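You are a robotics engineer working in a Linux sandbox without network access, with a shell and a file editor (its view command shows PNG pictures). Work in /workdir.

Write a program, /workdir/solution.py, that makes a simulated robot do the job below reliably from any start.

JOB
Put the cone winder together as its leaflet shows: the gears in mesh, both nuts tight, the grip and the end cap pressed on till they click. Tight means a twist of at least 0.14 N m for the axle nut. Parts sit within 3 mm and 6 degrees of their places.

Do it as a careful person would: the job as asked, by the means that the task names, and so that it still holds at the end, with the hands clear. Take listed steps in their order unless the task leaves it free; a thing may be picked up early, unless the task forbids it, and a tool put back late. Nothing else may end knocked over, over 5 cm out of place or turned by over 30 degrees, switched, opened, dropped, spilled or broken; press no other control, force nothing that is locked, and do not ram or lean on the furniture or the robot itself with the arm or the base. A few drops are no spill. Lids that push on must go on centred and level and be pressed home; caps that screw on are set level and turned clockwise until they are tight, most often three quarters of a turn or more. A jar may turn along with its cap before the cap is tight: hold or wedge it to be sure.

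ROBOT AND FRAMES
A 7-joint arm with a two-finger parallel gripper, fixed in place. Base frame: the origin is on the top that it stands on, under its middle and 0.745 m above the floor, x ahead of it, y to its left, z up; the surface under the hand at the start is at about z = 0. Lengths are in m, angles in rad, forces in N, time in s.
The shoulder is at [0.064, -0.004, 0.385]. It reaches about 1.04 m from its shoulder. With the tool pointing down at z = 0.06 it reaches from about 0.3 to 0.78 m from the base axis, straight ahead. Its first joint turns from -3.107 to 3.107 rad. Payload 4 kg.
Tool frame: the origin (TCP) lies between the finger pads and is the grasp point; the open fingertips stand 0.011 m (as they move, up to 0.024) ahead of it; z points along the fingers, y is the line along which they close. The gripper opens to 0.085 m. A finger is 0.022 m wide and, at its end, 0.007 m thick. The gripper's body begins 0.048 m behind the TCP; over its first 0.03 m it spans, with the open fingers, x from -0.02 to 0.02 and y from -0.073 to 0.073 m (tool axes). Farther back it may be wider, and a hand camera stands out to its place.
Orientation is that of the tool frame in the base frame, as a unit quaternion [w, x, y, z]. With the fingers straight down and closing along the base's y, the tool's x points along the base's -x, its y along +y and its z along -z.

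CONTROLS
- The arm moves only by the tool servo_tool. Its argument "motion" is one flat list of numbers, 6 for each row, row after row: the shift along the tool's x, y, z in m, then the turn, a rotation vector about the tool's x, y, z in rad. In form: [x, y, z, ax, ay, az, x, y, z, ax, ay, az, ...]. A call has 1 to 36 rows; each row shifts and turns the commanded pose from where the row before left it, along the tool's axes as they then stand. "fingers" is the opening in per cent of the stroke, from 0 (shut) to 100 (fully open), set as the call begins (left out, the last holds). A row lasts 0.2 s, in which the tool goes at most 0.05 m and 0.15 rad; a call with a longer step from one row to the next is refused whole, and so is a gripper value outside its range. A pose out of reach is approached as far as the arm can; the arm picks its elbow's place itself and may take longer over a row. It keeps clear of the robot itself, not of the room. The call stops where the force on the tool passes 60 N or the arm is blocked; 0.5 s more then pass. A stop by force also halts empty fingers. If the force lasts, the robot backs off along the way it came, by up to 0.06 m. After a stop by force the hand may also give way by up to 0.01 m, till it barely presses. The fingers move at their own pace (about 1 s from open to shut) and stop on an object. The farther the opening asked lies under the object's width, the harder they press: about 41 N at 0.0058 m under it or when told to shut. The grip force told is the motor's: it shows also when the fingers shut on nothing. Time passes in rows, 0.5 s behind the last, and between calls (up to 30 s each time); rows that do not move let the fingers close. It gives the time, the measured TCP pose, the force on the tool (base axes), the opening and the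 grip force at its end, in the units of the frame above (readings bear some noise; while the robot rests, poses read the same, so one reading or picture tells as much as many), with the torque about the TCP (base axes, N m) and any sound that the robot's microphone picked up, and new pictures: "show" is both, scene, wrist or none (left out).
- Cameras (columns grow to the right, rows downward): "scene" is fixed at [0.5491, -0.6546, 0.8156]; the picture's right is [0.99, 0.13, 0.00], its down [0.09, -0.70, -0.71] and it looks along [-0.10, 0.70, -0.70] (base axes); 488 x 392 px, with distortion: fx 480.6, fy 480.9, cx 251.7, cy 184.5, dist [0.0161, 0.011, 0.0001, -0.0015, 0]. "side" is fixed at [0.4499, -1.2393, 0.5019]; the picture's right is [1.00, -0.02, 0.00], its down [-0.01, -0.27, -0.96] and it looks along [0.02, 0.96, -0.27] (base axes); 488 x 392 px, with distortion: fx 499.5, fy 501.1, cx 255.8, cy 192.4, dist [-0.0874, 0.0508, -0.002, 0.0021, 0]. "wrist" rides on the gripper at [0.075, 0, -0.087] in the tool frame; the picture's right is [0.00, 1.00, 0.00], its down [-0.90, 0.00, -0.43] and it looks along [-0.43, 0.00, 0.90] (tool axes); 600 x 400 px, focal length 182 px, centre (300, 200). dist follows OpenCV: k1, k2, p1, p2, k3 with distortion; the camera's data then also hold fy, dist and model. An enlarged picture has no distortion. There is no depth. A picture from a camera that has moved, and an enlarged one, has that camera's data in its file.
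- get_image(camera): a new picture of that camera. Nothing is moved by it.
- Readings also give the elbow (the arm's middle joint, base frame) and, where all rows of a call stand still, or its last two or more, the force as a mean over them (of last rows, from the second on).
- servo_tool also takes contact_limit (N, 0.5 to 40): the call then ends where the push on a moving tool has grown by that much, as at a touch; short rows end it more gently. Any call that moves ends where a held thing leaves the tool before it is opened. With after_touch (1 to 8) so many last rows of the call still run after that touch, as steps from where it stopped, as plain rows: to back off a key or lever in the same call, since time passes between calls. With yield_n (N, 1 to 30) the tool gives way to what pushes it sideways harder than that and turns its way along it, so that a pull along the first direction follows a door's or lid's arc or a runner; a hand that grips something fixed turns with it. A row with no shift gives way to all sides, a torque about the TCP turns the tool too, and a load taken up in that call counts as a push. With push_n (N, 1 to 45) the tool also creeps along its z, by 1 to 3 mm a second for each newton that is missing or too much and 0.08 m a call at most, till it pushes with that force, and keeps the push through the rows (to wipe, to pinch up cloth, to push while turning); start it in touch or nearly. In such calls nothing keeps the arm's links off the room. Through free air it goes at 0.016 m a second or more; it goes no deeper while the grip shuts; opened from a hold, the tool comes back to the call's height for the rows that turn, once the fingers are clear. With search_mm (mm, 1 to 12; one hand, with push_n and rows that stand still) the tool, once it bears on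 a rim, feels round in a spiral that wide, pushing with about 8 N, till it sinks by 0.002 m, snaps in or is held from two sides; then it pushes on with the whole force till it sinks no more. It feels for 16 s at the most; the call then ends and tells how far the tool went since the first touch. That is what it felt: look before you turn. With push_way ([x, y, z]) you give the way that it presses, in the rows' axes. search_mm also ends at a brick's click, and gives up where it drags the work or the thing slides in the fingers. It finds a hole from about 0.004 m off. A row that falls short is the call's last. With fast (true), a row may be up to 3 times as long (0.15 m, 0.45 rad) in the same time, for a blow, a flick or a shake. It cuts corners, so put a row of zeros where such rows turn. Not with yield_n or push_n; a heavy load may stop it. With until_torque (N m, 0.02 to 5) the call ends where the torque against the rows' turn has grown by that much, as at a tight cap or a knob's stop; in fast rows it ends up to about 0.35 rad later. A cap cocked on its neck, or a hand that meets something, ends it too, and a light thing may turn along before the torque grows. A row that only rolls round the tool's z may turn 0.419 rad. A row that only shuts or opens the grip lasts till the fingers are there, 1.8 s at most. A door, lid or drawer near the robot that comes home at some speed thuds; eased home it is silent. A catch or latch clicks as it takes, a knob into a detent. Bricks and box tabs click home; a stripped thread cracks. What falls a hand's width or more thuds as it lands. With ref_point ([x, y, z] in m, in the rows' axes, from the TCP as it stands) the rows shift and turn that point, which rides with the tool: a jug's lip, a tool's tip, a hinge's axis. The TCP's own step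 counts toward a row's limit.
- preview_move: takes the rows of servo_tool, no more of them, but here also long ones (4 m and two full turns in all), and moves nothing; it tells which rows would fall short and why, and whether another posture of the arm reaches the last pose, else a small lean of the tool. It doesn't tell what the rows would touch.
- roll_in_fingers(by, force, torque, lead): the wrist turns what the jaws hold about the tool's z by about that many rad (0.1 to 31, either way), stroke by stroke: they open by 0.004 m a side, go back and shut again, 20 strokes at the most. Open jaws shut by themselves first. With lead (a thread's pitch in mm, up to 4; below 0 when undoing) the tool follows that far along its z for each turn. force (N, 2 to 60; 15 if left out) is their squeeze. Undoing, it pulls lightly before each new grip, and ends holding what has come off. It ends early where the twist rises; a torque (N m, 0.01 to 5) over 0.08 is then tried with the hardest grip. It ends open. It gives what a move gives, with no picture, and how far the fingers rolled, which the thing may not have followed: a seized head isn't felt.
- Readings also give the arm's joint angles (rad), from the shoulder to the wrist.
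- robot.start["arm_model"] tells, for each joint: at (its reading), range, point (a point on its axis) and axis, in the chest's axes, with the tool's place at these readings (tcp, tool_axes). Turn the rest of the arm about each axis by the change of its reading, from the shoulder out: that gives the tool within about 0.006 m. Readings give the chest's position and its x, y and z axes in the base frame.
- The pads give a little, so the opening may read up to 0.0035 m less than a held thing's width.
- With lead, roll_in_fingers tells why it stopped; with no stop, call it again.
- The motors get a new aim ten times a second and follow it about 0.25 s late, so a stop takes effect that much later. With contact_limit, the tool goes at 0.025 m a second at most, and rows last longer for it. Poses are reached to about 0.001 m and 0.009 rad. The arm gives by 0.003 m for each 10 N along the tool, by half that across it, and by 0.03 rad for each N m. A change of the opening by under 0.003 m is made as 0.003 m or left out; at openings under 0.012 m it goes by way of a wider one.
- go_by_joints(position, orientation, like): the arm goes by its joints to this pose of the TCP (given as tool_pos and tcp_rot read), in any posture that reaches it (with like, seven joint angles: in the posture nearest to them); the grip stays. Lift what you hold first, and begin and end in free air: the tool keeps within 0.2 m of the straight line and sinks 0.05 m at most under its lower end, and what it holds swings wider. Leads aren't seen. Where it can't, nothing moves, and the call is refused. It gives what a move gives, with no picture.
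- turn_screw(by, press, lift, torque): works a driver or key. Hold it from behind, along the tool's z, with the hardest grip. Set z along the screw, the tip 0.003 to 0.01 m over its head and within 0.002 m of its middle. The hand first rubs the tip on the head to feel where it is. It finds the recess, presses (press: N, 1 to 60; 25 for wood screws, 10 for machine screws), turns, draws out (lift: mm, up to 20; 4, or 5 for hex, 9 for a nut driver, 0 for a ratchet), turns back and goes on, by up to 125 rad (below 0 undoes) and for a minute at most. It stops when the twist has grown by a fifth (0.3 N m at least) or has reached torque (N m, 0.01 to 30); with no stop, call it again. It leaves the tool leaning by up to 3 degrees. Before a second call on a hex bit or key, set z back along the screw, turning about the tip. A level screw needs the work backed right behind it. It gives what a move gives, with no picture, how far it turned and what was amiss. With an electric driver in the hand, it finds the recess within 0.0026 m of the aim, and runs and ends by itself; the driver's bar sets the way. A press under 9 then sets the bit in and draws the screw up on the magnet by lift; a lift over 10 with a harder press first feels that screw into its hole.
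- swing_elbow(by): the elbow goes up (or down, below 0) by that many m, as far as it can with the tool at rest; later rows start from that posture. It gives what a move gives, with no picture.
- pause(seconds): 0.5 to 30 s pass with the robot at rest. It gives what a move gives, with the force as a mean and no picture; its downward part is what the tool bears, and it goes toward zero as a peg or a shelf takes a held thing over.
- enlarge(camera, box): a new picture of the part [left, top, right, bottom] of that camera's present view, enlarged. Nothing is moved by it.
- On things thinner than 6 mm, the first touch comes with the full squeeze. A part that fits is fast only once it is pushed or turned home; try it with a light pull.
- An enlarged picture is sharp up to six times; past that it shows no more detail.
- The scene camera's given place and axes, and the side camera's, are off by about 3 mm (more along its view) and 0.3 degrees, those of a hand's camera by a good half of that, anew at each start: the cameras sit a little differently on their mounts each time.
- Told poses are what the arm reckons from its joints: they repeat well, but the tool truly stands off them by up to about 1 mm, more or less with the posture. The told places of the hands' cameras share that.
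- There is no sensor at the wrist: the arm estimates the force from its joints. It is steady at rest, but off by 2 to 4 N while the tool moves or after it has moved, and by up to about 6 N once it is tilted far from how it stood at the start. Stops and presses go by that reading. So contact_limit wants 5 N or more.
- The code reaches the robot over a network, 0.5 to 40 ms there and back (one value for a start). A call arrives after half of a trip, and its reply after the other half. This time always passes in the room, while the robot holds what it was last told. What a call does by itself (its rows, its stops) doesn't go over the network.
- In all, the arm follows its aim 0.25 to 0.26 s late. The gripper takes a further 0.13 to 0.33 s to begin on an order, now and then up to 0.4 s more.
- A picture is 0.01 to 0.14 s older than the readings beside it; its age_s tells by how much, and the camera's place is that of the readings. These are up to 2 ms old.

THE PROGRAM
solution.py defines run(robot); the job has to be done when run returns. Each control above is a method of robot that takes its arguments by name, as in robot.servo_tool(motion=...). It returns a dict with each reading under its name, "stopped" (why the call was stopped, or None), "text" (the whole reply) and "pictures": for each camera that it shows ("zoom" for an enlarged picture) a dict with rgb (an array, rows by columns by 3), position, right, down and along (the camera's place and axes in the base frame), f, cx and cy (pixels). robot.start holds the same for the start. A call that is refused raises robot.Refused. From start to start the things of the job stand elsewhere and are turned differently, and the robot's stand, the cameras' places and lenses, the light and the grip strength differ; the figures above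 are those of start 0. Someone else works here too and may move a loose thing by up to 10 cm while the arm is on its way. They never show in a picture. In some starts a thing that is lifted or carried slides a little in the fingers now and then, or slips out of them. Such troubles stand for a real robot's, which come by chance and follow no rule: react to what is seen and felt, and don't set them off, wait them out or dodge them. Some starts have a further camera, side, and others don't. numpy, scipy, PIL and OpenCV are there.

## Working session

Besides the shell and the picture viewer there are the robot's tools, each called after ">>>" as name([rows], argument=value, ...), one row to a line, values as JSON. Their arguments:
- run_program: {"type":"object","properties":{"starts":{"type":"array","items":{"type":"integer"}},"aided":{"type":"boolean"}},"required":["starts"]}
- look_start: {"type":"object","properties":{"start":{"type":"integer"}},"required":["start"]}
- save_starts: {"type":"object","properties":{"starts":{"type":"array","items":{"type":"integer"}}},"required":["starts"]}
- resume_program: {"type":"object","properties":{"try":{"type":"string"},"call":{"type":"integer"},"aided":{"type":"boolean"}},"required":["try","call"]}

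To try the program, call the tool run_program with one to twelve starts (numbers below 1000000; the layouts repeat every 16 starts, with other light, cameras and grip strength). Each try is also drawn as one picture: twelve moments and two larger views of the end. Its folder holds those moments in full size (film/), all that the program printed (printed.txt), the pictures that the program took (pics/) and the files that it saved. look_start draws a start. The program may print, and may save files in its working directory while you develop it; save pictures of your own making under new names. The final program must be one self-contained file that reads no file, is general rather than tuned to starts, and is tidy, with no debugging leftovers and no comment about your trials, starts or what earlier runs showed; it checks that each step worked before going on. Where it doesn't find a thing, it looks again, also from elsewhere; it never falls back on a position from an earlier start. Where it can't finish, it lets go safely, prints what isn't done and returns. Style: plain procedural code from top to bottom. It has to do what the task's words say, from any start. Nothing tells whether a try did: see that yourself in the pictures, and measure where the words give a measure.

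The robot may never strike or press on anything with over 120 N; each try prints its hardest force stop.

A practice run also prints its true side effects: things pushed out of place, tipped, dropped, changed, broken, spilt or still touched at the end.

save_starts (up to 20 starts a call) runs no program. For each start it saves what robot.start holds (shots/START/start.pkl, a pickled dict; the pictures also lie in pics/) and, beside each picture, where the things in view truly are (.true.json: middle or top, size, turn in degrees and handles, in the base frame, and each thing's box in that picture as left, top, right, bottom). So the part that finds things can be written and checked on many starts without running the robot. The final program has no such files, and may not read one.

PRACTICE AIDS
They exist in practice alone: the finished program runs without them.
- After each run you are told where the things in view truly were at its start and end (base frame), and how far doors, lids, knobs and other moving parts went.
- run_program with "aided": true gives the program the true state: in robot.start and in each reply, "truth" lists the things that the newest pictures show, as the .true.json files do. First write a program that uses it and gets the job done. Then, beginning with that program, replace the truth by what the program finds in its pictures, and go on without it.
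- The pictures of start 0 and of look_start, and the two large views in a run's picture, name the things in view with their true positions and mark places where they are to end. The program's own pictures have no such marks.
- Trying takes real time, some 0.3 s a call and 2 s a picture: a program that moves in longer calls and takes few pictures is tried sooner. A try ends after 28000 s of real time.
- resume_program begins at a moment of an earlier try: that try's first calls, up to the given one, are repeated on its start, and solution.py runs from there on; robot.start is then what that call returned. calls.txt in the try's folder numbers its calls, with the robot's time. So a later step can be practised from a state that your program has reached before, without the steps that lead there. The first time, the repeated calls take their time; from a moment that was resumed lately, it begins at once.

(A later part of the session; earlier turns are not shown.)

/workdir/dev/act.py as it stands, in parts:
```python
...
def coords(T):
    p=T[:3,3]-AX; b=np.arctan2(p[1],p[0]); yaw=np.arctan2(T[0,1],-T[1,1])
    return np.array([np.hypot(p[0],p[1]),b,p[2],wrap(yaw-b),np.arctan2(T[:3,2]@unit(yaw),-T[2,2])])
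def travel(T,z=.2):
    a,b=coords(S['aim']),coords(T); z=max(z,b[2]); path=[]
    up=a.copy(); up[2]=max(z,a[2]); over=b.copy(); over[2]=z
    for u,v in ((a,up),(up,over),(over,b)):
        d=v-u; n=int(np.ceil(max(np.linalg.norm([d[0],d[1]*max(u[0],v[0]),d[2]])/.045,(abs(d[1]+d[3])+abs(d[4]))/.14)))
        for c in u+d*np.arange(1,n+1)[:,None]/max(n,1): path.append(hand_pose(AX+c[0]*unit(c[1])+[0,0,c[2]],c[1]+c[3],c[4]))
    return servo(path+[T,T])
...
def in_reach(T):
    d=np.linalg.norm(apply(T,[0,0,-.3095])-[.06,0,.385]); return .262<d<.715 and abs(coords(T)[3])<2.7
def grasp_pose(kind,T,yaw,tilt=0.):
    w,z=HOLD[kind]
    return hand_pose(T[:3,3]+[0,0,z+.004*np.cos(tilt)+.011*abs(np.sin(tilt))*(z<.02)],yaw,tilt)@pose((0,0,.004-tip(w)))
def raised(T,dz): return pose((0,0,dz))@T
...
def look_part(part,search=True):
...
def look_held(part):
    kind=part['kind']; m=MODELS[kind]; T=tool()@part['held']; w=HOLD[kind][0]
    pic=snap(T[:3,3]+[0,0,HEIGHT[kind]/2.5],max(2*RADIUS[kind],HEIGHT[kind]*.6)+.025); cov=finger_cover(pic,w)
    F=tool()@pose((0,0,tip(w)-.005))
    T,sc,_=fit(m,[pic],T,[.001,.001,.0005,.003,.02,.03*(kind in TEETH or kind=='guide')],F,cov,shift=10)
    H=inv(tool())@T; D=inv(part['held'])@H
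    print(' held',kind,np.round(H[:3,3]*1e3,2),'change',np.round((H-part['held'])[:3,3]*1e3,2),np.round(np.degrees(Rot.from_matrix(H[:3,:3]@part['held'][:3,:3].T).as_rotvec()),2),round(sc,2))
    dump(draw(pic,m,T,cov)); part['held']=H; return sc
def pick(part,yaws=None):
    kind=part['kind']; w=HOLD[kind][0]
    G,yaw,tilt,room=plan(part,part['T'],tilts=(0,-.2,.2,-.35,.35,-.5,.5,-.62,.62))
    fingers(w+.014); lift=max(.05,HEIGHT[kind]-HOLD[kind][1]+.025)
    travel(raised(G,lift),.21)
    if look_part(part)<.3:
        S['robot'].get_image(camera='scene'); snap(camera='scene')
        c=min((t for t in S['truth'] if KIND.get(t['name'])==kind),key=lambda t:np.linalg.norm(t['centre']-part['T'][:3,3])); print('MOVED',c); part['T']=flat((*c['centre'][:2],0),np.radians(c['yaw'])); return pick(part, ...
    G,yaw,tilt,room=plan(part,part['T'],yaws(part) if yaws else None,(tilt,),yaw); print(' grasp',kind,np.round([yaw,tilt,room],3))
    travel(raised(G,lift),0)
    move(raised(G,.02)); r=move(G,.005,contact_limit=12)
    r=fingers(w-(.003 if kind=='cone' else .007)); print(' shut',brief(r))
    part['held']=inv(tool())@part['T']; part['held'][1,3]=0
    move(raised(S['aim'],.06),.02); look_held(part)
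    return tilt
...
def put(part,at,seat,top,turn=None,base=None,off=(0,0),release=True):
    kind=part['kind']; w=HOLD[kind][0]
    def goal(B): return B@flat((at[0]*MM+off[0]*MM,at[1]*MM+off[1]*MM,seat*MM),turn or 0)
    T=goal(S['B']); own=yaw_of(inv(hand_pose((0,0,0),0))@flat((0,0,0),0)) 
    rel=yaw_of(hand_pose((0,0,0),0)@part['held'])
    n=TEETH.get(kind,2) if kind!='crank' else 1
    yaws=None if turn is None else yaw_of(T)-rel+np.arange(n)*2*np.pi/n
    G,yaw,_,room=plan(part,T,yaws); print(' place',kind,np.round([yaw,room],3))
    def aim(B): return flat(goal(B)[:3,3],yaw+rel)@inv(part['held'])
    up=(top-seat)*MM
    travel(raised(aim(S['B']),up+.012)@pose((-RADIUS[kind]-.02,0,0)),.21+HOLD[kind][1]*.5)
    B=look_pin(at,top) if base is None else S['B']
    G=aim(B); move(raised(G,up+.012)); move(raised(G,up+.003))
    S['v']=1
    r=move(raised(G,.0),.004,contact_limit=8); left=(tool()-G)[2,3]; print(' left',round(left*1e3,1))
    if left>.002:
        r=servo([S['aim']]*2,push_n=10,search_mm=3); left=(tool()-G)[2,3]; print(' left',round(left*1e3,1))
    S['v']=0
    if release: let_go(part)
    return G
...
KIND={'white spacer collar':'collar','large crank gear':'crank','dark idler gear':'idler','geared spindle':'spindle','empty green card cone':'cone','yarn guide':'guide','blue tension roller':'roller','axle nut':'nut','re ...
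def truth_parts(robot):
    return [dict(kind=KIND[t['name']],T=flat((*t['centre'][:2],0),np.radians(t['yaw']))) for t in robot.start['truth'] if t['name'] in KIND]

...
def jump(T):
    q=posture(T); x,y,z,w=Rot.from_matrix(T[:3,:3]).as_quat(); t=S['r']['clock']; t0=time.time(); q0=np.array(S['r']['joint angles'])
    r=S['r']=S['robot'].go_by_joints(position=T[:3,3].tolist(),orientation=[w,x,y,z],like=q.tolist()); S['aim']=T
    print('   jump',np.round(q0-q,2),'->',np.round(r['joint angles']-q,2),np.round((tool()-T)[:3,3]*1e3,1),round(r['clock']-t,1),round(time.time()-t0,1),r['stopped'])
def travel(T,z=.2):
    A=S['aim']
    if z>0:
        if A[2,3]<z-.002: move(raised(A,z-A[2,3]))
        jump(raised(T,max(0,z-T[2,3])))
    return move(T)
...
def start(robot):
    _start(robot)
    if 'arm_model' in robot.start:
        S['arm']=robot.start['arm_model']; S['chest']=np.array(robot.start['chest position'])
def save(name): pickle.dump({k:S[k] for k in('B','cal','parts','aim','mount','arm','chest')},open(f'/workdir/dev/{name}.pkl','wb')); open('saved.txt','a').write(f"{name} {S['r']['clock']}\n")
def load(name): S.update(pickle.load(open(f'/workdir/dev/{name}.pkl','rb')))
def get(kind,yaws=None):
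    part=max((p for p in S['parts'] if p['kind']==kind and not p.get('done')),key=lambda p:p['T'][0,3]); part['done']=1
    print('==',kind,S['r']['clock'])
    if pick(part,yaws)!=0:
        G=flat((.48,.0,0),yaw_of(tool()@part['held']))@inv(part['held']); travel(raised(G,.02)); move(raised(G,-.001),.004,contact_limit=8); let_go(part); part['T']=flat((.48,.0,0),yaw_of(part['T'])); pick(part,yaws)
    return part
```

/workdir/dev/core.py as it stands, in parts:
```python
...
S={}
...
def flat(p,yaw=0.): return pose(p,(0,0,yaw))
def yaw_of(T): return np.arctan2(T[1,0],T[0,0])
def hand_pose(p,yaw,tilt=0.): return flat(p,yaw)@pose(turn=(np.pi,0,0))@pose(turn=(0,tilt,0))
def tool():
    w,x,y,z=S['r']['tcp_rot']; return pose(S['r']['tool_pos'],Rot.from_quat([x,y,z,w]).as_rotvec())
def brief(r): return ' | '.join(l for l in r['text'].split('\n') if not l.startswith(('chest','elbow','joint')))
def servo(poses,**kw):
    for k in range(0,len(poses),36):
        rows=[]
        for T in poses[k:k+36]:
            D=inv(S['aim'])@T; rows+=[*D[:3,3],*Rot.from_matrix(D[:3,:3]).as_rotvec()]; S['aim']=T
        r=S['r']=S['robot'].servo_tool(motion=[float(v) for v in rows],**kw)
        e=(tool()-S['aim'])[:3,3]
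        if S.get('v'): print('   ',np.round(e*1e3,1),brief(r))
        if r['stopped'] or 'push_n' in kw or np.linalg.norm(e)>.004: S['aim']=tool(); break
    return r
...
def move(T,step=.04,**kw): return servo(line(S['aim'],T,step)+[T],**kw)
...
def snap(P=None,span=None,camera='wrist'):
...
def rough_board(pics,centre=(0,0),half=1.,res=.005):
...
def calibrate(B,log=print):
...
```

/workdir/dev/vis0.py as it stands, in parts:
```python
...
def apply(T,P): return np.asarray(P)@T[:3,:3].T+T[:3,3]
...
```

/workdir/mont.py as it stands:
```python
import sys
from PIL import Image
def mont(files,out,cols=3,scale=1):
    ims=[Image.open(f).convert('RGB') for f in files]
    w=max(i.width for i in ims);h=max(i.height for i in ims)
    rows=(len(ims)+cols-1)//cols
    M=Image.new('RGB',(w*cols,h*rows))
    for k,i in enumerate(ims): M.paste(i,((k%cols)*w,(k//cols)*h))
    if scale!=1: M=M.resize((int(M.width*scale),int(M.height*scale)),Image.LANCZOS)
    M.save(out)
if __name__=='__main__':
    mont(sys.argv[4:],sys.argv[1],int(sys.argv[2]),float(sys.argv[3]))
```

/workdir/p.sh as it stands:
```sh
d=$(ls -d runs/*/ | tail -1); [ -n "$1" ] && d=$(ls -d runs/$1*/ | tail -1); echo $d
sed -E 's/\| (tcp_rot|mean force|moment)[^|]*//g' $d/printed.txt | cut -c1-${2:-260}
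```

```bash
cd /workdir; sh p.sh 012 330
```

```text
runs/012_start9/
   jump [-1.03 -0.12 -0.87  0.36  0.33 -0.08  4.78] -> [ 0.03  0.    0.04 -0.   -0.02  0.01  0.03] [ 0.1 -0.3  0.2] 15.4 4.5 None
   jump [ 0.05 -0.3   0.05 -0.1  -0.03  0.41  0.32] -> [ 0.01 -0.    0.04  0.   -0.04 -0.    0.04] [ 0.4 -0.5 -0.1] 2.3 0.8 None
   jump [ 0.02 -0.    0.04  0.   -0.04 -0.   -1.46] -> [-0.01  0.   -0.01 -0.    0.01  0.   -0.01] [ 0.1 -0.2 -0.1] 5.1 1.6 None
   jump [-0.01  0.   -0.01 -0.    0.01  0.   -1.61] -> [-0.01  0.   -0.02 -0.    0.03 -0.   -0.02] [ 0.7  0.2 -0.3] 5.4 1.6 None
   jump [-0.01  0.   -0.02 -0.    0.03 -0.   -1.62] -> [-0.02  0.   -0.03  0.    0.03 -0.   -0.02] [0.1 0.  0.4] 5.5 1.5 None
board [0.4336 0.3201 0.    ] 0.13 0.58 cal [-0.16  0.49  0.68  1.03 -1.35 -0.57]
== collar 39.4
   jump [ 0.24  0.11 -0.02 -0.23  0.02  0.12  4.09] -> [ 0.03 -0.    0.04  0.01 -0.03 -0.01  0.03] [-0.2  0.  -0.1] 12.5 3.8 None
 look collar [0.4805 0.179  0.    ] 6.0 0.82
 grasp collar [4.712 0.    0.05 ]
 shut clock: 64.7 | tool_pos: [0.481, 0.179, 0.027] | wrist_force: [1.0, 0.7, 1.4] | finger_gap: 0.0196 | gripper_force: 36.9
 held collar [-0.88  1.44 27.02] change [-0.88  1.44  0.02] [-0.02 -1.12  0.  ] 0.4
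 place collar [4.712e+00 4.000e-03]
   jump [-0.47 -0.    0.04  0.   -0.05 -0.02  0.53] -> [ 0.02 -0.    0.04  0.   -0.03  0.    0.03] [-0.4 -0.2 -0.3] 2.1 1.3 None
 pin [0.19 0.32 0.06] 0.67
    [ 0.4  0.6 34.9] clock: 75.8 | tool_pos: [0.3476, 0.3204, 0.08] | wrist_force: [0.6, 1.4, 3.0] | finger_gap: 0.0196 | gripper_force: 36.9 | stopped in row 7: the force on the tool changed by as much as was asked; the commanded pose now lies on the row's line, as far along as the tool got
 left 34.9
    [ -1.   0. -35.] clock: 81.0 | tool_pos: [0.3466, 0.3204, 0.045] | wrist_force: [1.3, 1.9, 2.1] | finger_gap: 0.0196 | gripper_force: 37.1 | the tool went since the first touch: [-0.0012, -0.0001, -0.0348] | stopped in row 2: it sank and bears again, or is held from two sides; the commanded pose is now the measured one
 left -0.1
== collar 83.3
   jump [ 0.56  0.27  0.06 -0.5  -0.02  0.24 -0.49] -> [ 0.03 -0.    0.04  0.   -0.02  0.    0.03] [ 0.2 -0.2  0.7] 2.2 1.0 None
 look collar [0.314  0.0891 0.    ] -176.0 0.78
 grasp collar [4.712 0.    0.036]
 shut clock: 95.9 | tool_pos: [0.3139, 0.0892, 0.0271] | wrist_force: [0.3, 1.7, 1.3] | finger_gap: 0.0199 | gripper_force: 36.9
 held collar [-0.79  1.05 27.13] change [-0.93  1.05  0.03] [-0.01 -1.28 -0.  ] 0.4
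 place collar [5.236e+00 4.000e-03]
   jump [-0.41 -0.39  0.04  0.73 -0.05 -0.35 -0.03] -> [-0.    0.   -0.   -0.    0.01  0.   -0.  ] [-0.1  0.2 -0.3] 2.6 1.7 None
 pin [-0.1   0.08  0.01] 0.66
    [ 0.4  0.3 -0. ] clock: 108.7 | tool_pos: [0.4275, 0.3208, 0.0451] | wrist_force: [-0.1, 2.9, 1.7] | finger_gap: 0.0199 | gripper_force: 36.5
 left -0.0
== collar 111.2
   jump [-0.46  0.31 -0.   -0.63 -0.1   0.14  1.05] -> [ 0.02  0.    0.02 -0.   -0.01  0.    0.02] [-0.1  0.6 -0.2] 3.7 1.1 None
 look collar [0.1712 0.2096 0.    ] -129.0 0.83
 grasp collar [4.712 0.2   0.023]
 shut clock: 123.7 | tool_pos: [0.1709, 0.2132, 0.0731] | wrist_force: [1.1, 1.1, 2.8] | finger_gap: 0.0129 | gripper_force: 0.0
 held collar [-12.76   0.7   72.06] change [-1.75  0.7  -0.29] [-0.02 -0.94  0.  ] 0.01
   jump [ 1.1  -0.2   0.08  0.41 -0.19 -0.07 -0.85] -> [ 0.02  0.    0.03  0.   -0.02 -0.01  0.02] [ 0.4 -0.4 -0.1] 3.5 1.0 None
   jump [ 0.3   0.02  0.2  -0.01  0.16  0.02 -0.25] -> [ 0.01 -0.    0.01  0.   -0.   -0.    0.  ] [0.2 0.4 0.3] 1.5 0.5 None
 look collar [ 0.483  -0.0022  0.    ] -128.7 0.01
MOVED {'name': 'white spacer collar', 'centre': [0.428, 0.32, 0.023], 'size': [0.02, 0.019, 0.01], 'yaw': -145.0, 'tilt': 0, 'foot_top_z': [0.018, 0.028]}
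   jump [-0.71 -0.12  0.01  0.24 -0.   -0.12  0.63] -> [ 0. -0.  0.  0.  0. -0.  0.] [-0.5  0.2  0.1] 2.6 0.8 None
 look collar [0.426  0.3244 0.    ] -145.0 0.22
MOVED {'name': 'white spacer collar', 'centre': [0.428, 0.32, 0.023], 'size': [0.02, 0.019, 0.01], 'yaw': -145.0, 'tilt': 0, 'foot_top_z': [0.018, 0.028]}
   jump [ 0.01 -0.01  0.01  0.   -0.01 -0.    0.01] -> [ 0.01 -0.    0.01  0.   -0.01 -0.    0.01] [-0.5 -0.5  0.2] 0.8 0.3 None
 look collar [0.4261 0.3245 0.    ] -145.0 0.26
MOVED {'name': 'white spacer collar', 'centre': [0.428, 0.32, 0.023], 'size': [0.02, 0.019, 0.01], 'yaw': -145.0, 'tilt': 0, 'foot_top_z': [0.018, 0.028]}
   jump [ 0.01 -0.    0.02  0.   -0.02 -0.    0.02] -> [ 0.01 -0.    0.02  0.   -0.02 -0.    0.02] [0.2 0.1 0. ] 0.8 0.2 None
 look collar [0.4261 0.3243 0.    ] -145.0 0.25
MOVED {'name': 'white spacer collar', 'centre': [0.428, 0.32, 0.023], 'size': [0.02, 0.019, 0.01], 'yaw': -145.0, 'tilt': 0, 'foot_top_z': [0.018, 0.028]}
   jump [ 0.02 -0.    0.04  0.   -0.03 -0.    0.03] -> [ 0.02 -0.    0.04  0.   -0.03 -0.    0.03] [0. 0. 0.] 0.7 0.3 None
 look collar [0.4259 0.3245 0.    ] -145.0 0.24
MOVED {'name': 'white spacer collar', 'centre': [0.428, 0.32, 0.023], 'size': [0.02, 0.019, 0.01], 'yaw': -145.0, 'tilt': 0, 'foot_top_z': [0.018, 0.028]}
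   jump [ 0.01 -0.    0.02  0.01 -0.02 -0.    0.02] -> [ 0.01 -0.    0.02  0.   -0.02 -0.    0.02] [-0.2 -0.6 -0.1] 0.8 0.2 None
 look collar [0.4266 0.3242 0.    ] -145.0 0.26
MOVED {'name': 'white spacer collar', 'centre': [0.428, 0.32, 0.023], 'size': [0.02, 0.019, 0.01], 'yaw': -145.0, 'tilt': 0, 'foot_top_z': [0.018, 0.028]}
   jump [ 0.02 -0.    0.03  0.   -0.02 -0.    0.03] -> [ 0.02 -0.    0.03  0.   -0.02 -0.    0.03] [-0.2  0.2 -0.2] 0.8 0.2 None
 look collar [0.4265 0.3242 0.    ] -145.0 0.25
MOVED {'name': 'white spacer collar', 'centre': [0.428, 0.32, 0.023], 'size': [0.02, 0.019, 0.01], 'yaw': -145.0, 'tilt': 0, 'foot_top_z': [0.018, 0.028]}
   jump [ 0.01 -0.    0.02  0.   -0.01 -0.    0.02] -> [ 0.01 -0.    0.02  0.   -0.01 -0.    0.02] [-0.2 -0.4 -0.1] 0.7 0.2 None
 look collar [0.4264 0.3242 0.    ] -145.0 0.29
MOVED {'name': 'white spacer collar', 'centre': [0.428, 0.32, 0.023], 'size': [0.02, 0.019, 0.01], 'yaw': -145.0, 'tilt': 0, 'foot_top_z': [0.018, 0.028]}
   jump [ 0.02 -0.    0.03  0.   -0.02 -0.    0.02] -> [ 0.02 -0.    0.03  0.   -0.02 -0.    0.02] [-0.2  0.  -0.3] 0.7 0.5 None
 look collar [0.4261 0.3243 0.    ] -145.0 0.25
MOVED {'name': 'white spacer collar', 'centre': [0.428, 0.32, 0.023], 'size': [0.02, 0.019, 0.01], 'yaw': -145.0, 'tilt': 0, 'foot_top_z': [0.018, 0.028]}
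   jump [ 0.01 -0.01  0.02  0.01 -0.01 -0.    0.01] -> [ 0.01 -0.    0.02  0.   -0.01 -0.    0.01] [-0.5 -0.5 -0.2] 0.7 0.5 None
 look collar [0.4262 0.3242 0.    ] -145.0 0.29
MOVED {'name': 'white spacer collar', 'centre': [0.428, 0.32, 0.023], 'size': [0.02, 0.019, 0.01], 'yaw': -145.0, 'tilt': 0, 'foot_top_z': [0.018, 0.028]}
   jump [ 0.01 -0.    0.03  0.   -0.02 -0.    0.02] -> [ 0.01 -0.    0.03  0.   -0.02 -0.    0.02] [ 0.  -0.4 -0.7] 0.7 0.3 None
 look collar [0.4262 0.3244 0.    ] -145.0 0.22
MOVED {'name': 'white spacer collar', 'centre': [0.428, 0.32, 0.023], 'size': [0.02, 0.019, 0.01], 'yaw': -145.0, 'tilt': 0, 'foot_top_z': [0.018, 0.028]}
   jump [ 0.02 -0.01  0.04  0.   -0.03 -0.    0.03] -> [ 0.02 -0.    0.04  0.   -0.03 -0.    0.03] [-0.1 -0.3  0.1] 0.7 0.3 None
 look collar [0.4264 0.3244 0.    ] -145.0 0.27
MOVED {'name': 'white spacer collar', 'centre': [0.428, 0.32, 0.023], 'size': [0.02, 0.019, 0.01], 'yaw': -145.0, 'tilt': 0, 'foot_top_z': [0.018, 0.028]}
   jump [ 0.01 -0.    0.02  0.   -0.01 -0.    0.02] -> [ 0.01 -0.    0.02  0.   -0.01 -0.    0.02] [-0.2 -0.3 -0.4] 0.7 0.3 None
 look collar [0.4263 0.3243 0.    ] -145.0 0.25
MOVED {'name': 'white spacer collar', 'centre': [0.428, 0.32, 0.023], 'size': [0.02, 0.019, 0.01], 'yaw': -145.0, 'tilt': 0, 'foot_top_z': [0.018, 0.028]}
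   jump [ 0.02 -0.    0.03  0.   -0.02 -0.    0.02] -> [ 0.02 -0.    0.03  0.   -0.02 -0.    0.02] [-0.1 -0.2 -0.3] 0.8 0.4 None
 look collar [0.4265 0.3244 0.    ] -145.0 0.26
MOVED {'name': 'white spacer collar', 'centre': [0.428, 0.32, 0.023], 'size': [0.02, 0.019, 0.01], 'yaw': -145.0, 'tilt': 0, 'foot_top_z': [0.018, 0.028]}
   jump [ 0.02 -0.    0.04  0.   -0.03 -0.    0.03] -> [ 0.02 -0.    0.04  0.   -0.03 -0.    0.03] [-0.2 -0.1  0. ] 0.8 0.3 None
 look collar [0.4266 0.3244 0.    ] -145.0 0.27
MOVED {'name': 'white spacer collar', 'centre': [0.428, 0.32, 0.023], 'size': [0.02, 0.019, 0.01], 'yaw': -145.0, 'tilt': 0, 'foot_top_z': [0.018, 0.028]}
   jump [ 0.01 -0.    0.02  0.   -0.02 -0.    0.02] -> [ 0.01 -0.    0.02  0.   -0.02 -0.    0.02] [0.1 0.2 0.1] 0.7 0.4 None
 look collar [0.4262 0.3244 0.    ] -145.0 0.21
MOVED {'name': 'white spacer collar', 'centre': [0.428, 0.32, 0.023], 'size': [0.02, 0.019, 0.01], 'yaw': -145.0, 'tilt': 0, 'foot_top_z': [0.018, 0.028]}
   jump [ 0.02 -0.    0.03  0.   -0.02 -0.    0.02] -> [ 0.02 -0.    0.03  0.   -0.02 -0.    0.02] [-0.2  0.5 -0.1] 0.7 0.3 None
 look collar [0.4265 0.3244 0.    ] -145.0 0.27
MOVED {'name': 'white spacer collar', 'centre': [0.428, 0.32, 0.023], 'size': [0.02, 0.019, 0.01], 'yaw': -145.0, 'tilt': 0, 'foot_top_z': [0.018, 0.028]}
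   jump [ 0.01 -0.    0.01  0.   -0.01 -0.    0.01] -> [ 0.01 -0.    0.01  0.   -0.01 -0.    0.01] [-0.2  0.   0. ] 0.8 0.3 None
 look collar [0.4261 0.3244 0.    ] -145.0 0.25
MOVED {'name': 'white spacer collar', 'centre': [0.428, 0.32, 0.023], 'size': [0.02, 0.019, 0.01], 'yaw': -145.0, 'tilt': 0, 'foot_top_z': [0.018, 0.028]}
   jump [ 0.02 -0.    0.03  0.   -0.02 -0.    0.02] -> [ 0.02 -0.    0.03  0.   -0.02 -0.    0.02] [-0.4  0.1 -0.5] 0.7 0.3 None
 look collar [0.4262 0.3244 0.    ] -145.0 0.25
MOVED {'name': 'white spacer collar', 'centre': [0.428, 0.32, 0.023], 'size': [0.02, 0.019, 0.01], 'yaw': -145.0, 'tilt': 0, 'foot_top_z': [0.018, 0.028]}
   jump [ 0.02 -0.    0.04  0.   -0.03 -0.    0.03] -> [ 0.02 -0.    0.04  0.   -0.03 -0.    0.03] [ 0.2  0.  -0.3] 0.7 0.3 None
 look collar [0.4264 0.3244 0.    ] -145.0 0.24
MOVED {'name': 'white spacer collar', 'centre': [0.428, 0.32, 0.023], 'size': [0.02, 0.019, 0.01], 'yaw': -145.0, 'tilt': 0, 'foot_top_z': [0.018, 0.028]}
   jump [ 0.01 -0.    0.02  0.   -0.01 -0.    0.01] -> [ 0.01 -0.    0.02  0.   -0.01 -0.    0.02] [-0.4  0.3  0.3] 0.7 0.2 None
 look collar [0.4263 0.3244 0.    ] -145.0 0.25
MOVED {'name': 'white spacer collar', 'centre': [0.428, 0.32, 0.023], 'size': [0.02, 0.019, 0.01], 'yaw': -145.0, 'tilt': 0, 'foot_top_z': [0.018, 0.028]}
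   jump [ 0.02 -0.    0.03  0.   -0.02 -0.    0.02] -> [ 0.02 -0.    0.03  0.   -0.02 -0.    0.02] [ 0.3 -0.3 -0.3] 0.8 0.3 None
 look collar [0.4266 0.3243 0.    ] -145.0 0.3
 grasp collar [5.149e+00 0.000e+00 2.000e-03]
 shut clock: 299.5 | tool_pos: [0.4261, 0.3239, 0.0422] | wrist_force: [-0.1, -0.8, 4.8] | finger_gap: 0.0196 | gripper_force: 36.8
 held collar [-0.95  0.59 42.2 ] change [-0.78  0.59  0.  ] [-0.01 -0.04 -0.  ] 0.16
 place collar [4.8e+00 3.0e-03]
   jump [-0.03 -0.1  -0.08  0.21  0.06 -0.11  0.27] -> [ 0.01  0.    0.02 -0.   -0.02  0.    0.02] [0.3 0.  0. ] 1.4 1.0 None
 pin [ 0.33 -0.05  0.05] 0.76
    [-0.1 -0.1 29.7] clock: 309.8 | tool_pos: [0.4788, 0.3192, 0.09] | wrist_force: [0.7, 2.0, 3.0] | finger_gap: 0.0193 | gripper_force: 36.4 | stopped in row 8: the force on the tool changed by as much as was asked; the commanded pose now lies on the row's line, as far along as the tool got
 left 29.7
    [ -0.2   4.5 -47.7] clock: 318.7 | tool_pos: [0.4786, 0.3237, 0.0423] | wrist_force: [-0.7, 1.0, 3.3] | finger_gap: 0.0193 | gripper_force: 36.8 | the tool went since the first touch: [-0.0003, 0.0043, -0.0478] | stopped in row 2: it sank and bears again, or is held from two sides; the commanded pose is now the measured one
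 left -18.0
== crank 321.0
   jump [-0.4   0.34  0.08 -0.67 -0.07  0.33 -0.37] -> [ 0.01  0.    0.   -0.   -0.    0.    0.  ] [-0.4  0.3 -0.1] 2.5 0.8 None
 look crank [0.2096 0.2997 0.    ] 4.5 0.68
 grasp crank [-0.62   0.     0.021]
 shut clock: 333.9 | tool_pos: [0.2096, 0.2995, 0.038] | wrist_force: [0.6, 1.8, -0.1] | finger_gap: 0.0283 | gripper_force: 28.2
 held crank [ 0.81  2.14 38.04] change [0.93 2.14 0.04] [0.01 0.03 0.53] 0.18
 place crank [-0.683  0.018]
   jump [ 0.1  -0.17  0.01  0.32 -0.   -0.15 -0.02] -> [ 0.01  0.    0.   -0.    0.    0.   -0.  ] [ 0.   0.4 -0.8] 1.6 1.3 None
 pin [-0.02  0.58  0.02] 0.65
    [-0.1 -0.4  9.5] clock: 344.8 | tool_pos: [0.3464, 0.3224, 0.0755] | wrist_force: [1.2, 2.0, 5.5] | finger_gap: 0.0235 | gripper_force: 0.1 | stopped in row 10: the force on the tool changed by as much as was asked; the commanded pose now lies on the row's line, as far along as the tool got
 left 9.5
    [ 2.1 -1.8 -0.1] clock: 361.9 | tool_pos: [0.3485, 0.3206, 0.0754] | wrist_force: [4.6, 5.6, 6.4] | finger_gap: 0.0235 | gripper_force: 1.1 | the tool went since the first touch: [0.0022, -0.002, 0.0]
 left 9.4
== idler 364.6
   jump [-0.48 -0.09  0.04  0.17 -0.03 -0.08 -4.16] -> [-0.05  0.   -0.07 -0.    0.06 -0.   -0.05] [-0.3 -0.1 -0.1] 12.6 3.9 None
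 look idler [0.1667 0.4654 0.    ] -142.0 0.74
 grasp idler [4.014 0.    0.026]
 shut clock: 387.4 | tool_pos: [0.1666, 0.4654, 0.038] | wrist_force: [1.1, 0.8, 2.3] | finger_gap: 0.0241 | gripper_force: 35.2
 held idler [-0.76  1.11 38.22] change [-0.69  1.11  0.22] [-0.    0.15  0.14] 0.72
 place idler [3.18  0.015]
   jump [ 0.65 -0.09 -0.06  0.19  0.05 -0.09  0.1 ] -> [-0.03  0.   -0.04 -0.    0.02 -0.   -0.02] [ 0.4  0.3 -0.3] 2.5 1.2 None
 pin [ 0.17 -0.03  0.05] 0.64
    [-0.1 -0.1 24.4] clock: 398.4 | tool_pos: [0.4255, 0.3189, 0.0907] | wrist_force: [1.0, 1.3, 3.7] | finger_gap: 0.0241 | gripper_force: 35.8 | stopped in row 6: the force on the tool changed by as much as was asked; the commanded pose now lies on the row's line, as far along as the tool got
 left 24.4
    [  1.5   0.8 -35. ] clock: 404.9 | tool_pos: [0.427, 0.3197, 0.0557] | wrist_force: [0.9, 2.0, 3.0] | finger_gap: 0.0241 | gripper_force: 35.4 | the tool went since the first touch: [0.0016, 0.0006, -0.0349] | stopped in row 2: it sank and bears again, or is held from two sides; the commanded pose is now the measured one
 left -10.6
== nut 407.2
   jump [-0.02  0.24 -0.08 -0.48  0.05  0.22  4.68] -> [ 0.02 -0.    0.03  0.01 -0.02 -0.01  0.02] [ 0.1  0.1 -0.1] 14.1 3.8 None
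 look nut [0.3233 0.2139 0.    ] 90.0 0.72
 grasp nut [4.712 0.    0.034]
 shut clock: 431.5 | tool_pos: [0.3229, 0.2138, 0.0275] | wrist_force: [0.6, 2.1, 1.1] | finger_gap: 0.0207 | gripper_force: 29.0
 held nut [-0.74  1.47 27.4 ] change [-0.65  1.47 -0.1 ] [0.   0.25 0.  ] 0.65
```

View /workdir/runs/012_start9/film.png

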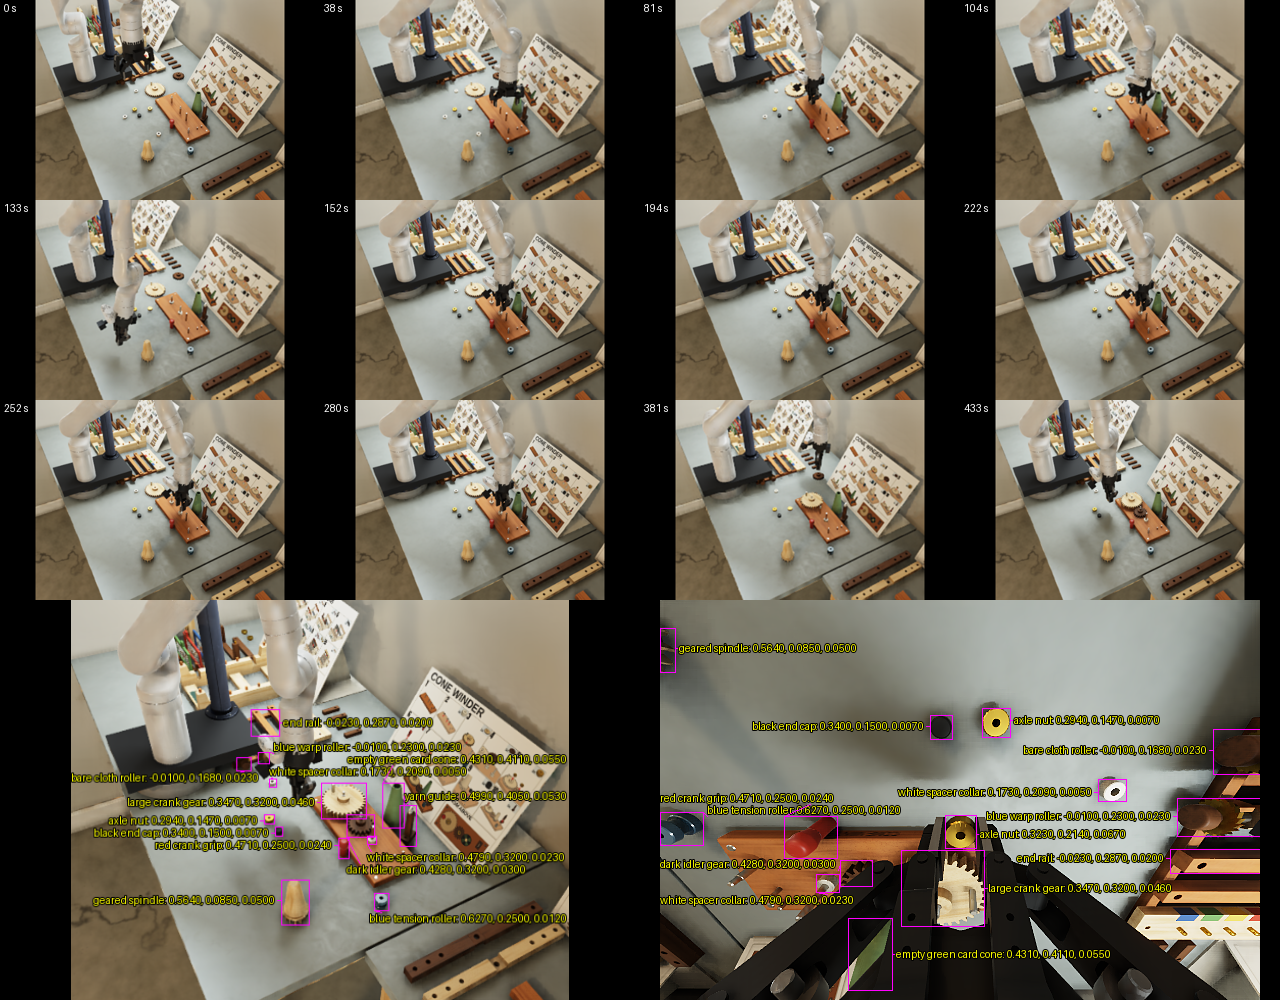

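```bash
cd /workdir; cut -c1-220 runs/012_start9/calls.txt | awk 'NR>=60 && NR<=82'; echo ...; cut -c1-220 runs/012_start9/calls.txt | tail -62 | head -40; ls runs/012_start9/*.png | tail -12
```

```text
60 108.7 s servo_tool
61 110.0 s servo_tool
62 111.2 s servo_tool
63 113.1 s servo_tool
64 114.4 s servo_tool
65 118.1 s go_by_joints
66 119.7 s servo_tool
67 119.7 s enlarge
68 120.9 s servo_tool
69 121.6 s servo_tool
70 122.4 s servo_tool
71 123.7 s servo_tool
72 125.0 s servo_tool
73 125.1 s enlarge
74 126.4 s servo_tool
75 129.9 s go_by_joints
76 131.2 s servo_tool
77 133.2 s servo_tool
78 134.3 s servo_tool
79 135.4 s servo_tool
80 137.1 s servo_tool
81 138.2 s servo_tool
82 139.7 s go_by_joints
...
240 305.5 s servo_tool
241 305.5 s enlarge
242 306.7 s servo_tool
243 307.6 s servo_tool
244 309.8 s servo_tool
245 318.7 s servo_tool
246 319.9 s servo_tool
247 321.0 s servo_tool
248 322.7 s servo_tool
249 324.0 s servo_tool
250 326.5 s go_by_joints
251 328.0 s servo_tool
252 328.0 s enlarge
253 329.4 s servo_tool
254 330.4 s servo_tool
255 332.1 s servo_tool
256 333.9 s servo_tool
257 335.3 s servo_tool
258 335.3 s enlarge
259 336.9 s servo_tool
260 338.5 s go_by_joints
261 339.8 s servo_tool
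262 339.9 s enlarge
263 341.3 s servo_tool
264 342.2 s servo_tool
265 344.8 s servo_tool
266 361.9 s servo_tool
267 363.4 s servo_tool
268 364.6 s servo_tool
269 365.9 s servo_tool
270 367.0 s servo_tool
271 379.6 s go_by_joints
272 381.1 s servo_tool
273 381.2 s enlarge
274 382.5 s servo_tool
275 383.4 s servo_tool
276 385.2 s servo_tool
277 387.4 s servo_tool
278 388.8 s servo_tool
279 388.8 s enlarge
runs/012_start9/dbg_030.png
runs/012_start9/dbg_031.png
runs/012_start9/dbg_032.png
runs/012_start9/dbg_033.png
runs/012_start9/dbg_034.png
runs/012_start9/dbg_035.png
runs/012_start9/dbg_036.png
runs/012_start9/dbg_037.png
runs/012_start9/dbg_038.png
runs/012_start9/dbg_039.png
runs/012_start9/dbg_040.png
runs/012_start9/film.png
```

```bash
cd /workdir; python3 mont.py /tmp/m.png 3 0.7 runs/012_start9/dbg_033.png runs/012_start9/dbg_034.png runs/012_start9/dbg_035.png runs/012_start9/dbg_036.png runs/012_start9/dbg_037.png runs/012_start9/dbg_038.png
cat > solution.py <<'E'
import sys; sys.path.insert(0,'/workdir/dev')
from act import *
def run(robot):
    start(robot); load('s1'); S['aim']=tool(); S['v']=1
    print(tool().round(3), S['r']['joint angles'])
    G=grasp_pose('collar',flat((.1712,.2096,0)),4.712,.2); print(G.round(3))
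    travel(raised(G,.05),0)
    move(raised(G,.02)); r=move(G,.005,contact_limit=12); print(r['text'])
E
```

```text
(no output)
```

>>> resume_program(try="012_start9", call=66)

```text
start 9: the program ran to its end; ended at 123 s after 4 calls; force stops 0; side effects: none; picture: runs/013_start9/film.png
truly, at the start (base frame, m): white spacer collar middle [0.482, 0.179, 0.005], turned 6.0 degrees; white spacer collar middle [0.173, 0.209, 0.005], turned -129.0 degrees; white spacer collar middle [0.315, 0.089, 0.005], turned -176.0 degrees; large crank gear middle [0.211, 0.299, 0.018], turned 4.0 degrees; dark idler gear middle [0.168, 0.465, 0.012], turned -152.0 degrees; geared spindle middle [0.564, 0.085, 0.05], turned -52.0 degrees; empty green card cone middle [0.431, 0.411, 0.055], turned -48.0 degrees; yarn guide middle [0.499, 0.405, 0.053], turned -154.0 degrees; blue tension roller middle [0.627, 0.25, 0.012], turned -151.0 degrees; axle nut middle [0.325, 0.214, 0.007], turned 90.0 degrees; axle nut middle [0.294, 0.147, 0.007], turned -150.0 degrees; red crank grip middle [0.471, 0.25, 0.024], turned -40.0 degrees; black end cap middle [0.34, 0.15, 0.007], turned -147.0 degrees
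truly, at the end (base frame, m): white spacer collar middle [0.347, 0.32, 0.023], turned 7.0 degrees; white spacer collar middle [0.173, 0.209, 0.005], turned -129.0 degrees; white spacer collar middle [0.428, 0.32, 0.023], turned -145.0 degrees; large crank gear middle [0.211, 0.299, 0.018], turned 4.0 degrees; dark idler gear middle [0.168, 0.465, 0.012], turned -152.0 degrees; geared spindle middle [0.564, 0.085, 0.05], turned -52.0 degrees; empty green card cone middle [0.431, 0.411, 0.055], turned -48.0 degrees; yarn guide middle [0.499, 0.405, 0.053], turned -154.0 degrees; blue tension roller middle [0.627, 0.25, 0.012], turned -151.0 degrees; axle nut middle [0.325, 0.214, 0.007], turned 90.0 degrees; axle nut middle [0.294, 0.147, 0.007], turned -150.0 degrees; red crank grip middle [0.471, 0.25, 0.024], turned -40.0 degrees; black end cap middle [0.34, 0.15, 0.007], turned -147.0 degrees; bare cloth roller middle [-0.01, 0.168, 0.023], turned 0.0 degrees; blue warp roller middle [-0.01, 0.23, 0.023], turned 0.0 degrees; end rail middle [-0.023, 0.287, 0.02], turned 0.0 degrees
[[-0.001 -1.    -0.002  0.173]
 [-0.98   0.002 -0.198  0.213]
 [ 0.198  0.001 -0.98   0.078]
 [ 0.     0.     0.     1.   ]] [1.272, 0.738, 0.131, 2.363, -0.052, 0.229, -2.686]
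[[-0.    -1.    -0.     0.171]
 [-0.98   0.    -0.199  0.214]
 [ 0.199  0.    -0.98   0.029]
 [ 0.     0.     0.     1.   ]]
    [ 0.2  0.6 -0.1] clock: 121.3 | tool_pos: [0.1714, 0.2142, 0.0785] | tcp_rot: [-0.071, -0.703, 0.704, -0.07] | wrist_force: [1.9, 1.7, -0.1] | moment: [-0.17, 0.16, 0.08] | finger_gap: 0.0347 | gripper_force: 0.1
    [ 0.1  0.4 24.6] clock: 122.1 | tool_pos: [0.1713, 0.214, 0.0732] | tcp_rot: [-0.071, -0.703, 0.704, -0.07] | wrist_force: [0.4, 1.0, 0.2] | moment: [-0.01, 0.08, -0.02] | finger_gap: 0.0347 | gripper_force: 0.0 | out of reach, approached as far as the arm can: row 1 (row 1: the arm would meet the robot's body; short by 0.025 m and 0.0 rad)
    [ 0.1  0.5 44.8] clock: 122.8 | tool_pos: [0.1713, 0.2141, 0.0734] | tcp_rot: [-0.071, -0.703, 0.704, -0.07] | wrist_force: [0.5, 1.0, 0.2] | moment: [-0.01, 0.09, -0.02] | finger_gap: 0.0347 | gripper_force: 0.0 | out of reach, approached as far as the arm can: row 1 (row 1: the arm would meet the robot's body; short by 0.005 m and 0.0 rad)
clock: 122.8
tool_pos: [0.1713, 0.2141, 0.0734]
tcp_rot: [-0.071, -0.703, 0.704, -0.07]
wrist_force: [0.5, 1.0, 0.2]
moment: [-0.01, 0.09, -0.02]
finger_gap: 0.0347
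gripper_force: 0.0
joint angles: [1.276, 0.756, 0.127, 2.361, -0.058, 0.213, -2.688]
elbow: [0.1488, 0.2751, 0.691]
out of reach, approached as far as the arm can: row 1 (row 1: the arm would meet the robot's body; short by 0.005 m and 0.0 rad)
joints allow a turn about the tool's z of: [1.571, -0.175]
chest position: [0.0, -0.0001, 0.3846]
chest axes: [[1.0, 0.0, 0.0], [0.0, 1.0, 0.0], [0.0, 0.0, 1.0]]
```

View /tmp/m.png

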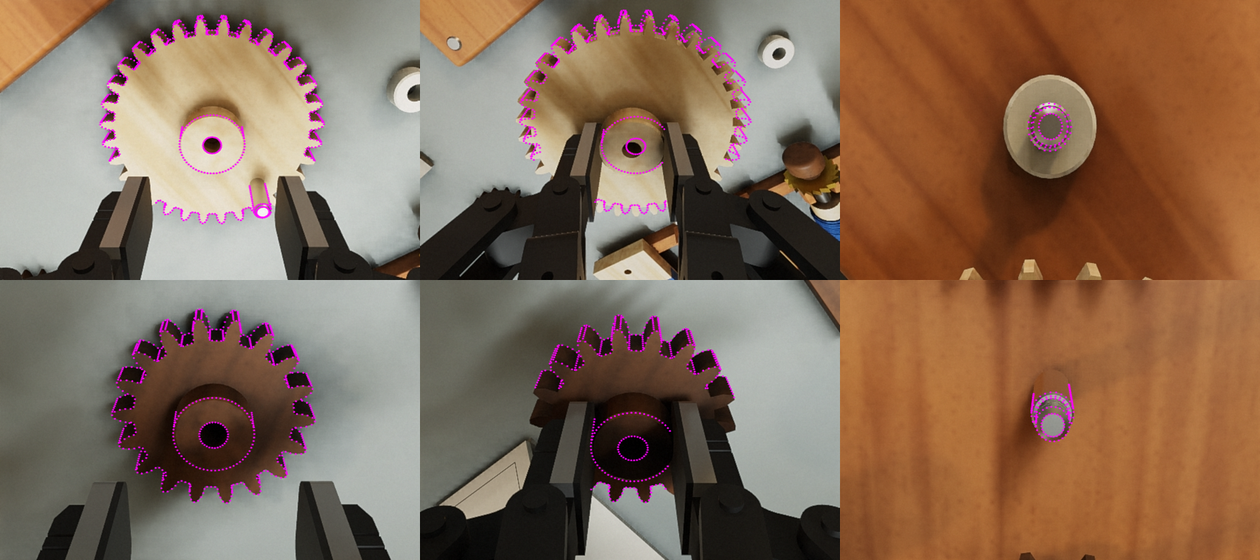

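```bash
cd /workdir; grep -h -A1 "grasp crank" runs/0{08,09,10}*/printed.txt | cut -c1-300; grep -h "held crank" runs/*/printed.txt
python3 - <<'E'
import re
s=open('dev/core.py').read()
s=s.replace("        if S.get('v'): print(","        open('log.txt','a').write(f\"{np.round(e*1e3,1)} {kw} {brief(r)}\\n\")\n        if S.get('v'): print(")
open('dev/core.py','w').write(s)
s=open('dev/act.py').read()
s=s.replace("abs(coords(T)[3])<2.7","abs(coords(T)[3])<(2.6 if coords(T)[0]>.35 else 1.6)")
s=s.replace("    print('   jump'","    if 0: print('   jump'")
s=s.replace("    S['v']=1\n","")
s=s.replace("    if look_part(part)<.3:\n","    if look_part(part)<.3:\n        S['lost']=S.get('lost',0)+1; assert S['lost']<4\n")
s=s.replace("min((t for t in S['truth'] if KIND.get(t['name'])==kind)","min((t for t in S['truth'] if KIND.get(t['name'])==kind and t['foot_top_z'][0]<.005)")
s=s.replace("print(' shut',brief(r))","print(' shut',r['finger_gap'],r['gripper_force'])")
s=s.replace("    G=aim(B); move(raised(G,up+.012));","    look_held(part); print(S['r']['finger_gap'],S['r']['gripper_force']); G=aim(B); move(raised(G,up+.012));")
open('dev/act.py','w').write(s)
E
cat > solution.py <<'E'
import sys; sys.path.insert(0,'/workdir/dev')
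from act import *
def run(robot):
    start(robot); S['parts']=truth_parts(robot)
    B,sc=rough_board([snap(camera='scene')])
    c=B[:3,3]; b=np.arctan2(c[1],c[0])
    travel(hand_pose(c+[0,0,.3],b-2.2),.33)
    B,sc=rough_board([snap(c,.5)],c,.25,.002)
    S['B']=B=calibrate(B)
    for x,top in((-88,64.3),(-7.4,64.3),(44.2,66.8)): put(get('collar'),(x,0),18,top)
    put(get('crank',lambda p:yaw_of(p['T'])+np.radians(np.r_[-50:51:5,130:231:5])),(-88,0),28,64.3,0.)
    put(get('idler'),(-7.4,0),28,64.3,np.pi/18)
    snap(apply(B,[-.03,0,.04]),.15)
    nut=get('nut'); save('s1')
E
```

```text
 grasp crank [-0.782  0.     0.021]
 shut clock: 142.2 | tool_pos: [0.1969, 0.3168, 0.0371] | tcp_rot: [0.001, 0.924, -0.383, 0.0] | wrist_force: [0.1, 1.5, 1.6] | mean force: [-0.02, 1.24, 1.84] | moment: [-0.13, 0.1, -0.13] | finger_gap: 0.0289 | gripper_force: 37.1
 held crank [-2.000e-02 -6.900e-01  3.704e+01] change [-0.1  -0.69 -0.06] [ 0.02 -0.05  1.96] 0.7
 held crank [ 0.81  2.14 38.04] change [0.93 2.14 0.04] [0.01 0.03 0.53] 0.18
```

>>> run_program(starts=[10], aided=true)

```text
start 10: the program ran to its end; ended at 232 s after 141 calls; force stops 0; side effects: cw nut1 is still touched; picture: runs/014_start10/film.png
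truly, at the start (base frame, m): white spacer collar middle [0.324, 0.153, 0.005], turned -168.0 degrees; white spacer collar middle [0.215, 0.22, 0.005], turned 12.0 degrees; white spacer collar middle [0.274, 0.165, 0.005], turned 19.0 degrees; large crank gear middle [0.185, 0.332, 0.018], turned -17.0 degrees; dark idler gear middle [0.166, 0.457, 0.012], turned -75.0 degrees; geared spindle middle [0.64, 0.334, 0.05], turned 94.0 degrees; empty green card cone middle [0.438, 0.127, 0.055], turned -173.0 degrees; yarn guide middle [0.6, 0.432, 0.053], turned -2.0 degrees; blue tension roller middle [0.621, 0.217, 0.012], turned 28.0 degrees; axle nut middle [0.415, 0.424, 0.007], turned -139.0 degrees; axle nut middle [0.546, 0.217, 0.007], turned 117.0 degrees; red crank grip middle [0.368, 0.25, 0.024], turned 21.0 degrees; black end cap middle [0.569, 0.12, 0.007], turned -111.0 degrees
truly, at the end (base frame, m): white spacer collar middle [0.347, 0.32, 0.023], turned 146.0 degrees; white spacer collar middle [0.48, 0.32, 0.023], turned -16.0 degrees; white spacer collar middle [0.246, 0.259, 0.005], turned 10.0 degrees; large crank gear middle [0.347, 0.32, 0.046], turned -6.0 degrees; dark idler gear middle [0.428, 0.32, 0.048], turned 63.0 degrees; geared spindle middle [0.64, 0.334, 0.05], turned 94.0 degrees; empty green card cone middle [0.438, 0.127, 0.055], turned -173.0 degrees; yarn guide middle [0.6, 0.432, 0.053], turned -2.0 degrees; blue tension roller middle [0.621, 0.217, 0.012], turned 28.0 degrees; axle nut middle [0.415, 0.424, 0.007], turned -139.0 degrees; axle nut middle [0.544, 0.216, 0.066], turned 118.0 degrees; red crank grip middle [0.368, 0.25, 0.024], turned 21.0 degrees; black end cap middle [0.569, 0.12, 0.007], turned -111.0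 degrees; dark swift arm middle [0.79, 0.365, 0.01], turned 90.0 degrees; pale swift arm middle [0.85, 0.365, 0.01], turned 90.0 degrees; cone winder leaflet middle [0.435, 0.564, 0.133], turned 0.0 degrees
board [0.4334 0.3202 0.    ] 0.02 0.57 cal [ 1.31  0.29 -0.31  2.37  1.41  0.3 ]
== collar 29.6
 look collar [0.322  0.1536 0.    ] -168.0 0.76
 grasp collar [5.498 0.    0.021]
 shut 0.0201 26.5
 held collar [-0.67  0.32 26.98] change [-0.24  0.32  0.08] [ 0.   -0.29  0.  ] 0.32
 place collar [4.712e+00 4.000e-03]
 pin [-0.12  0.07  0.29] 0.65
 held collar [-0.18  1.45 26.95] change [ 0.49  1.13 -0.03] [ 0.03 -0.52  0.  ] 0.42
0.0201 26.0
 left -0.1
== collar 70.6
 look collar [0.2714 0.1655 0.    ] 19.0 0.75
 grasp collar [5.411 0.      inf]
 shut 0.0128 0.1
 held collar [-1.32  0.17 26.32] change [-1.42  0.17 -0.28] [ 0.   -0.08 -0.  ] 0.05
 place collar [5.236e+00 4.000e-03]
 pin [-0.11  0.04  0.02] 0.63
 held collar [-1.86 -0.76 26.18] change [-0.54 -0.93 -0.14] [-0.    0.04  0.  ] 0.06
0.0128 0.1
 left -0.2
== collar 99.2
 look collar [0.2133 0.2206 0.    ] 12.0 0.76
 grasp collar [5.672 0.    0.034]
 shut 0.0196 26.3
 held collar [-0.61  0.39 27.03] change [-0.73  0.39 -0.17] [ 0.01 -0.76 -0.  ] 0.39
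 place collar [5.149e+00 4.000e-03]
 pin [0.06 0.11 0.09] 0.82
 held collar [-0.8   1.18 26.95] change [-0.19  0.78 -0.08] [-0.01 -0.66 -0.  ] 0.38
0.0196 26.1
 left 0.1
== crank 129.0
 look crank [0.1832 0.3331 0.    ] -16.5 0.66
 grasp crank [-0.987  0.     0.021]
 shut 0.0284 24.5
 held crank [ 0.35  1.54 37.65] change [-0.08  1.54  0.25] [ 0.01  1.21 -1.18] 0.08
 place crank [-0.717  0.018]
 pin [ 0.09 -0.1   0.02] 0.74
 held crank [ 0.15 -1.2  37.72] change [-0.2  -2.74  0.07] [0.06 0.32 0.2 ] 0.13
0.0284 24.7
 left 24.5
 left -0.2
== idler 161.5
 look idler [0.165  0.4573 0.    ] -64.8 0.75
 grasp idler [3.927 0.    0.033]
 shut 0.0236 25.9
 held idler [-0.27  1.41 37.83] change [-0.48  1.41 -0.07] [-0.03  0.18 -0.35] 0.74
 place idler [-0.012  0.015]
 pin [-0.   -0.12  0.06] 0.74
 held idler [-2.06 -0.42 38.14] change [-1.79 -1.83  0.3 ] [ 0.03 -0.23 -0.03] 0.68
0.0236 26.3
 left 7.6
 left 7.1
== nut 215.8
 look nut [0.5442 0.2173 0.    ] 117.0 0.67
 grasp nut [4.712 0.    0.029]
 shut 0.0216 25.8
 held nut [2.00e-02 1.33e+00 2.75e+01] change [-0.04  1.33 -0.2 ] [-0.01  0.25 -0.  ] 0.57
```

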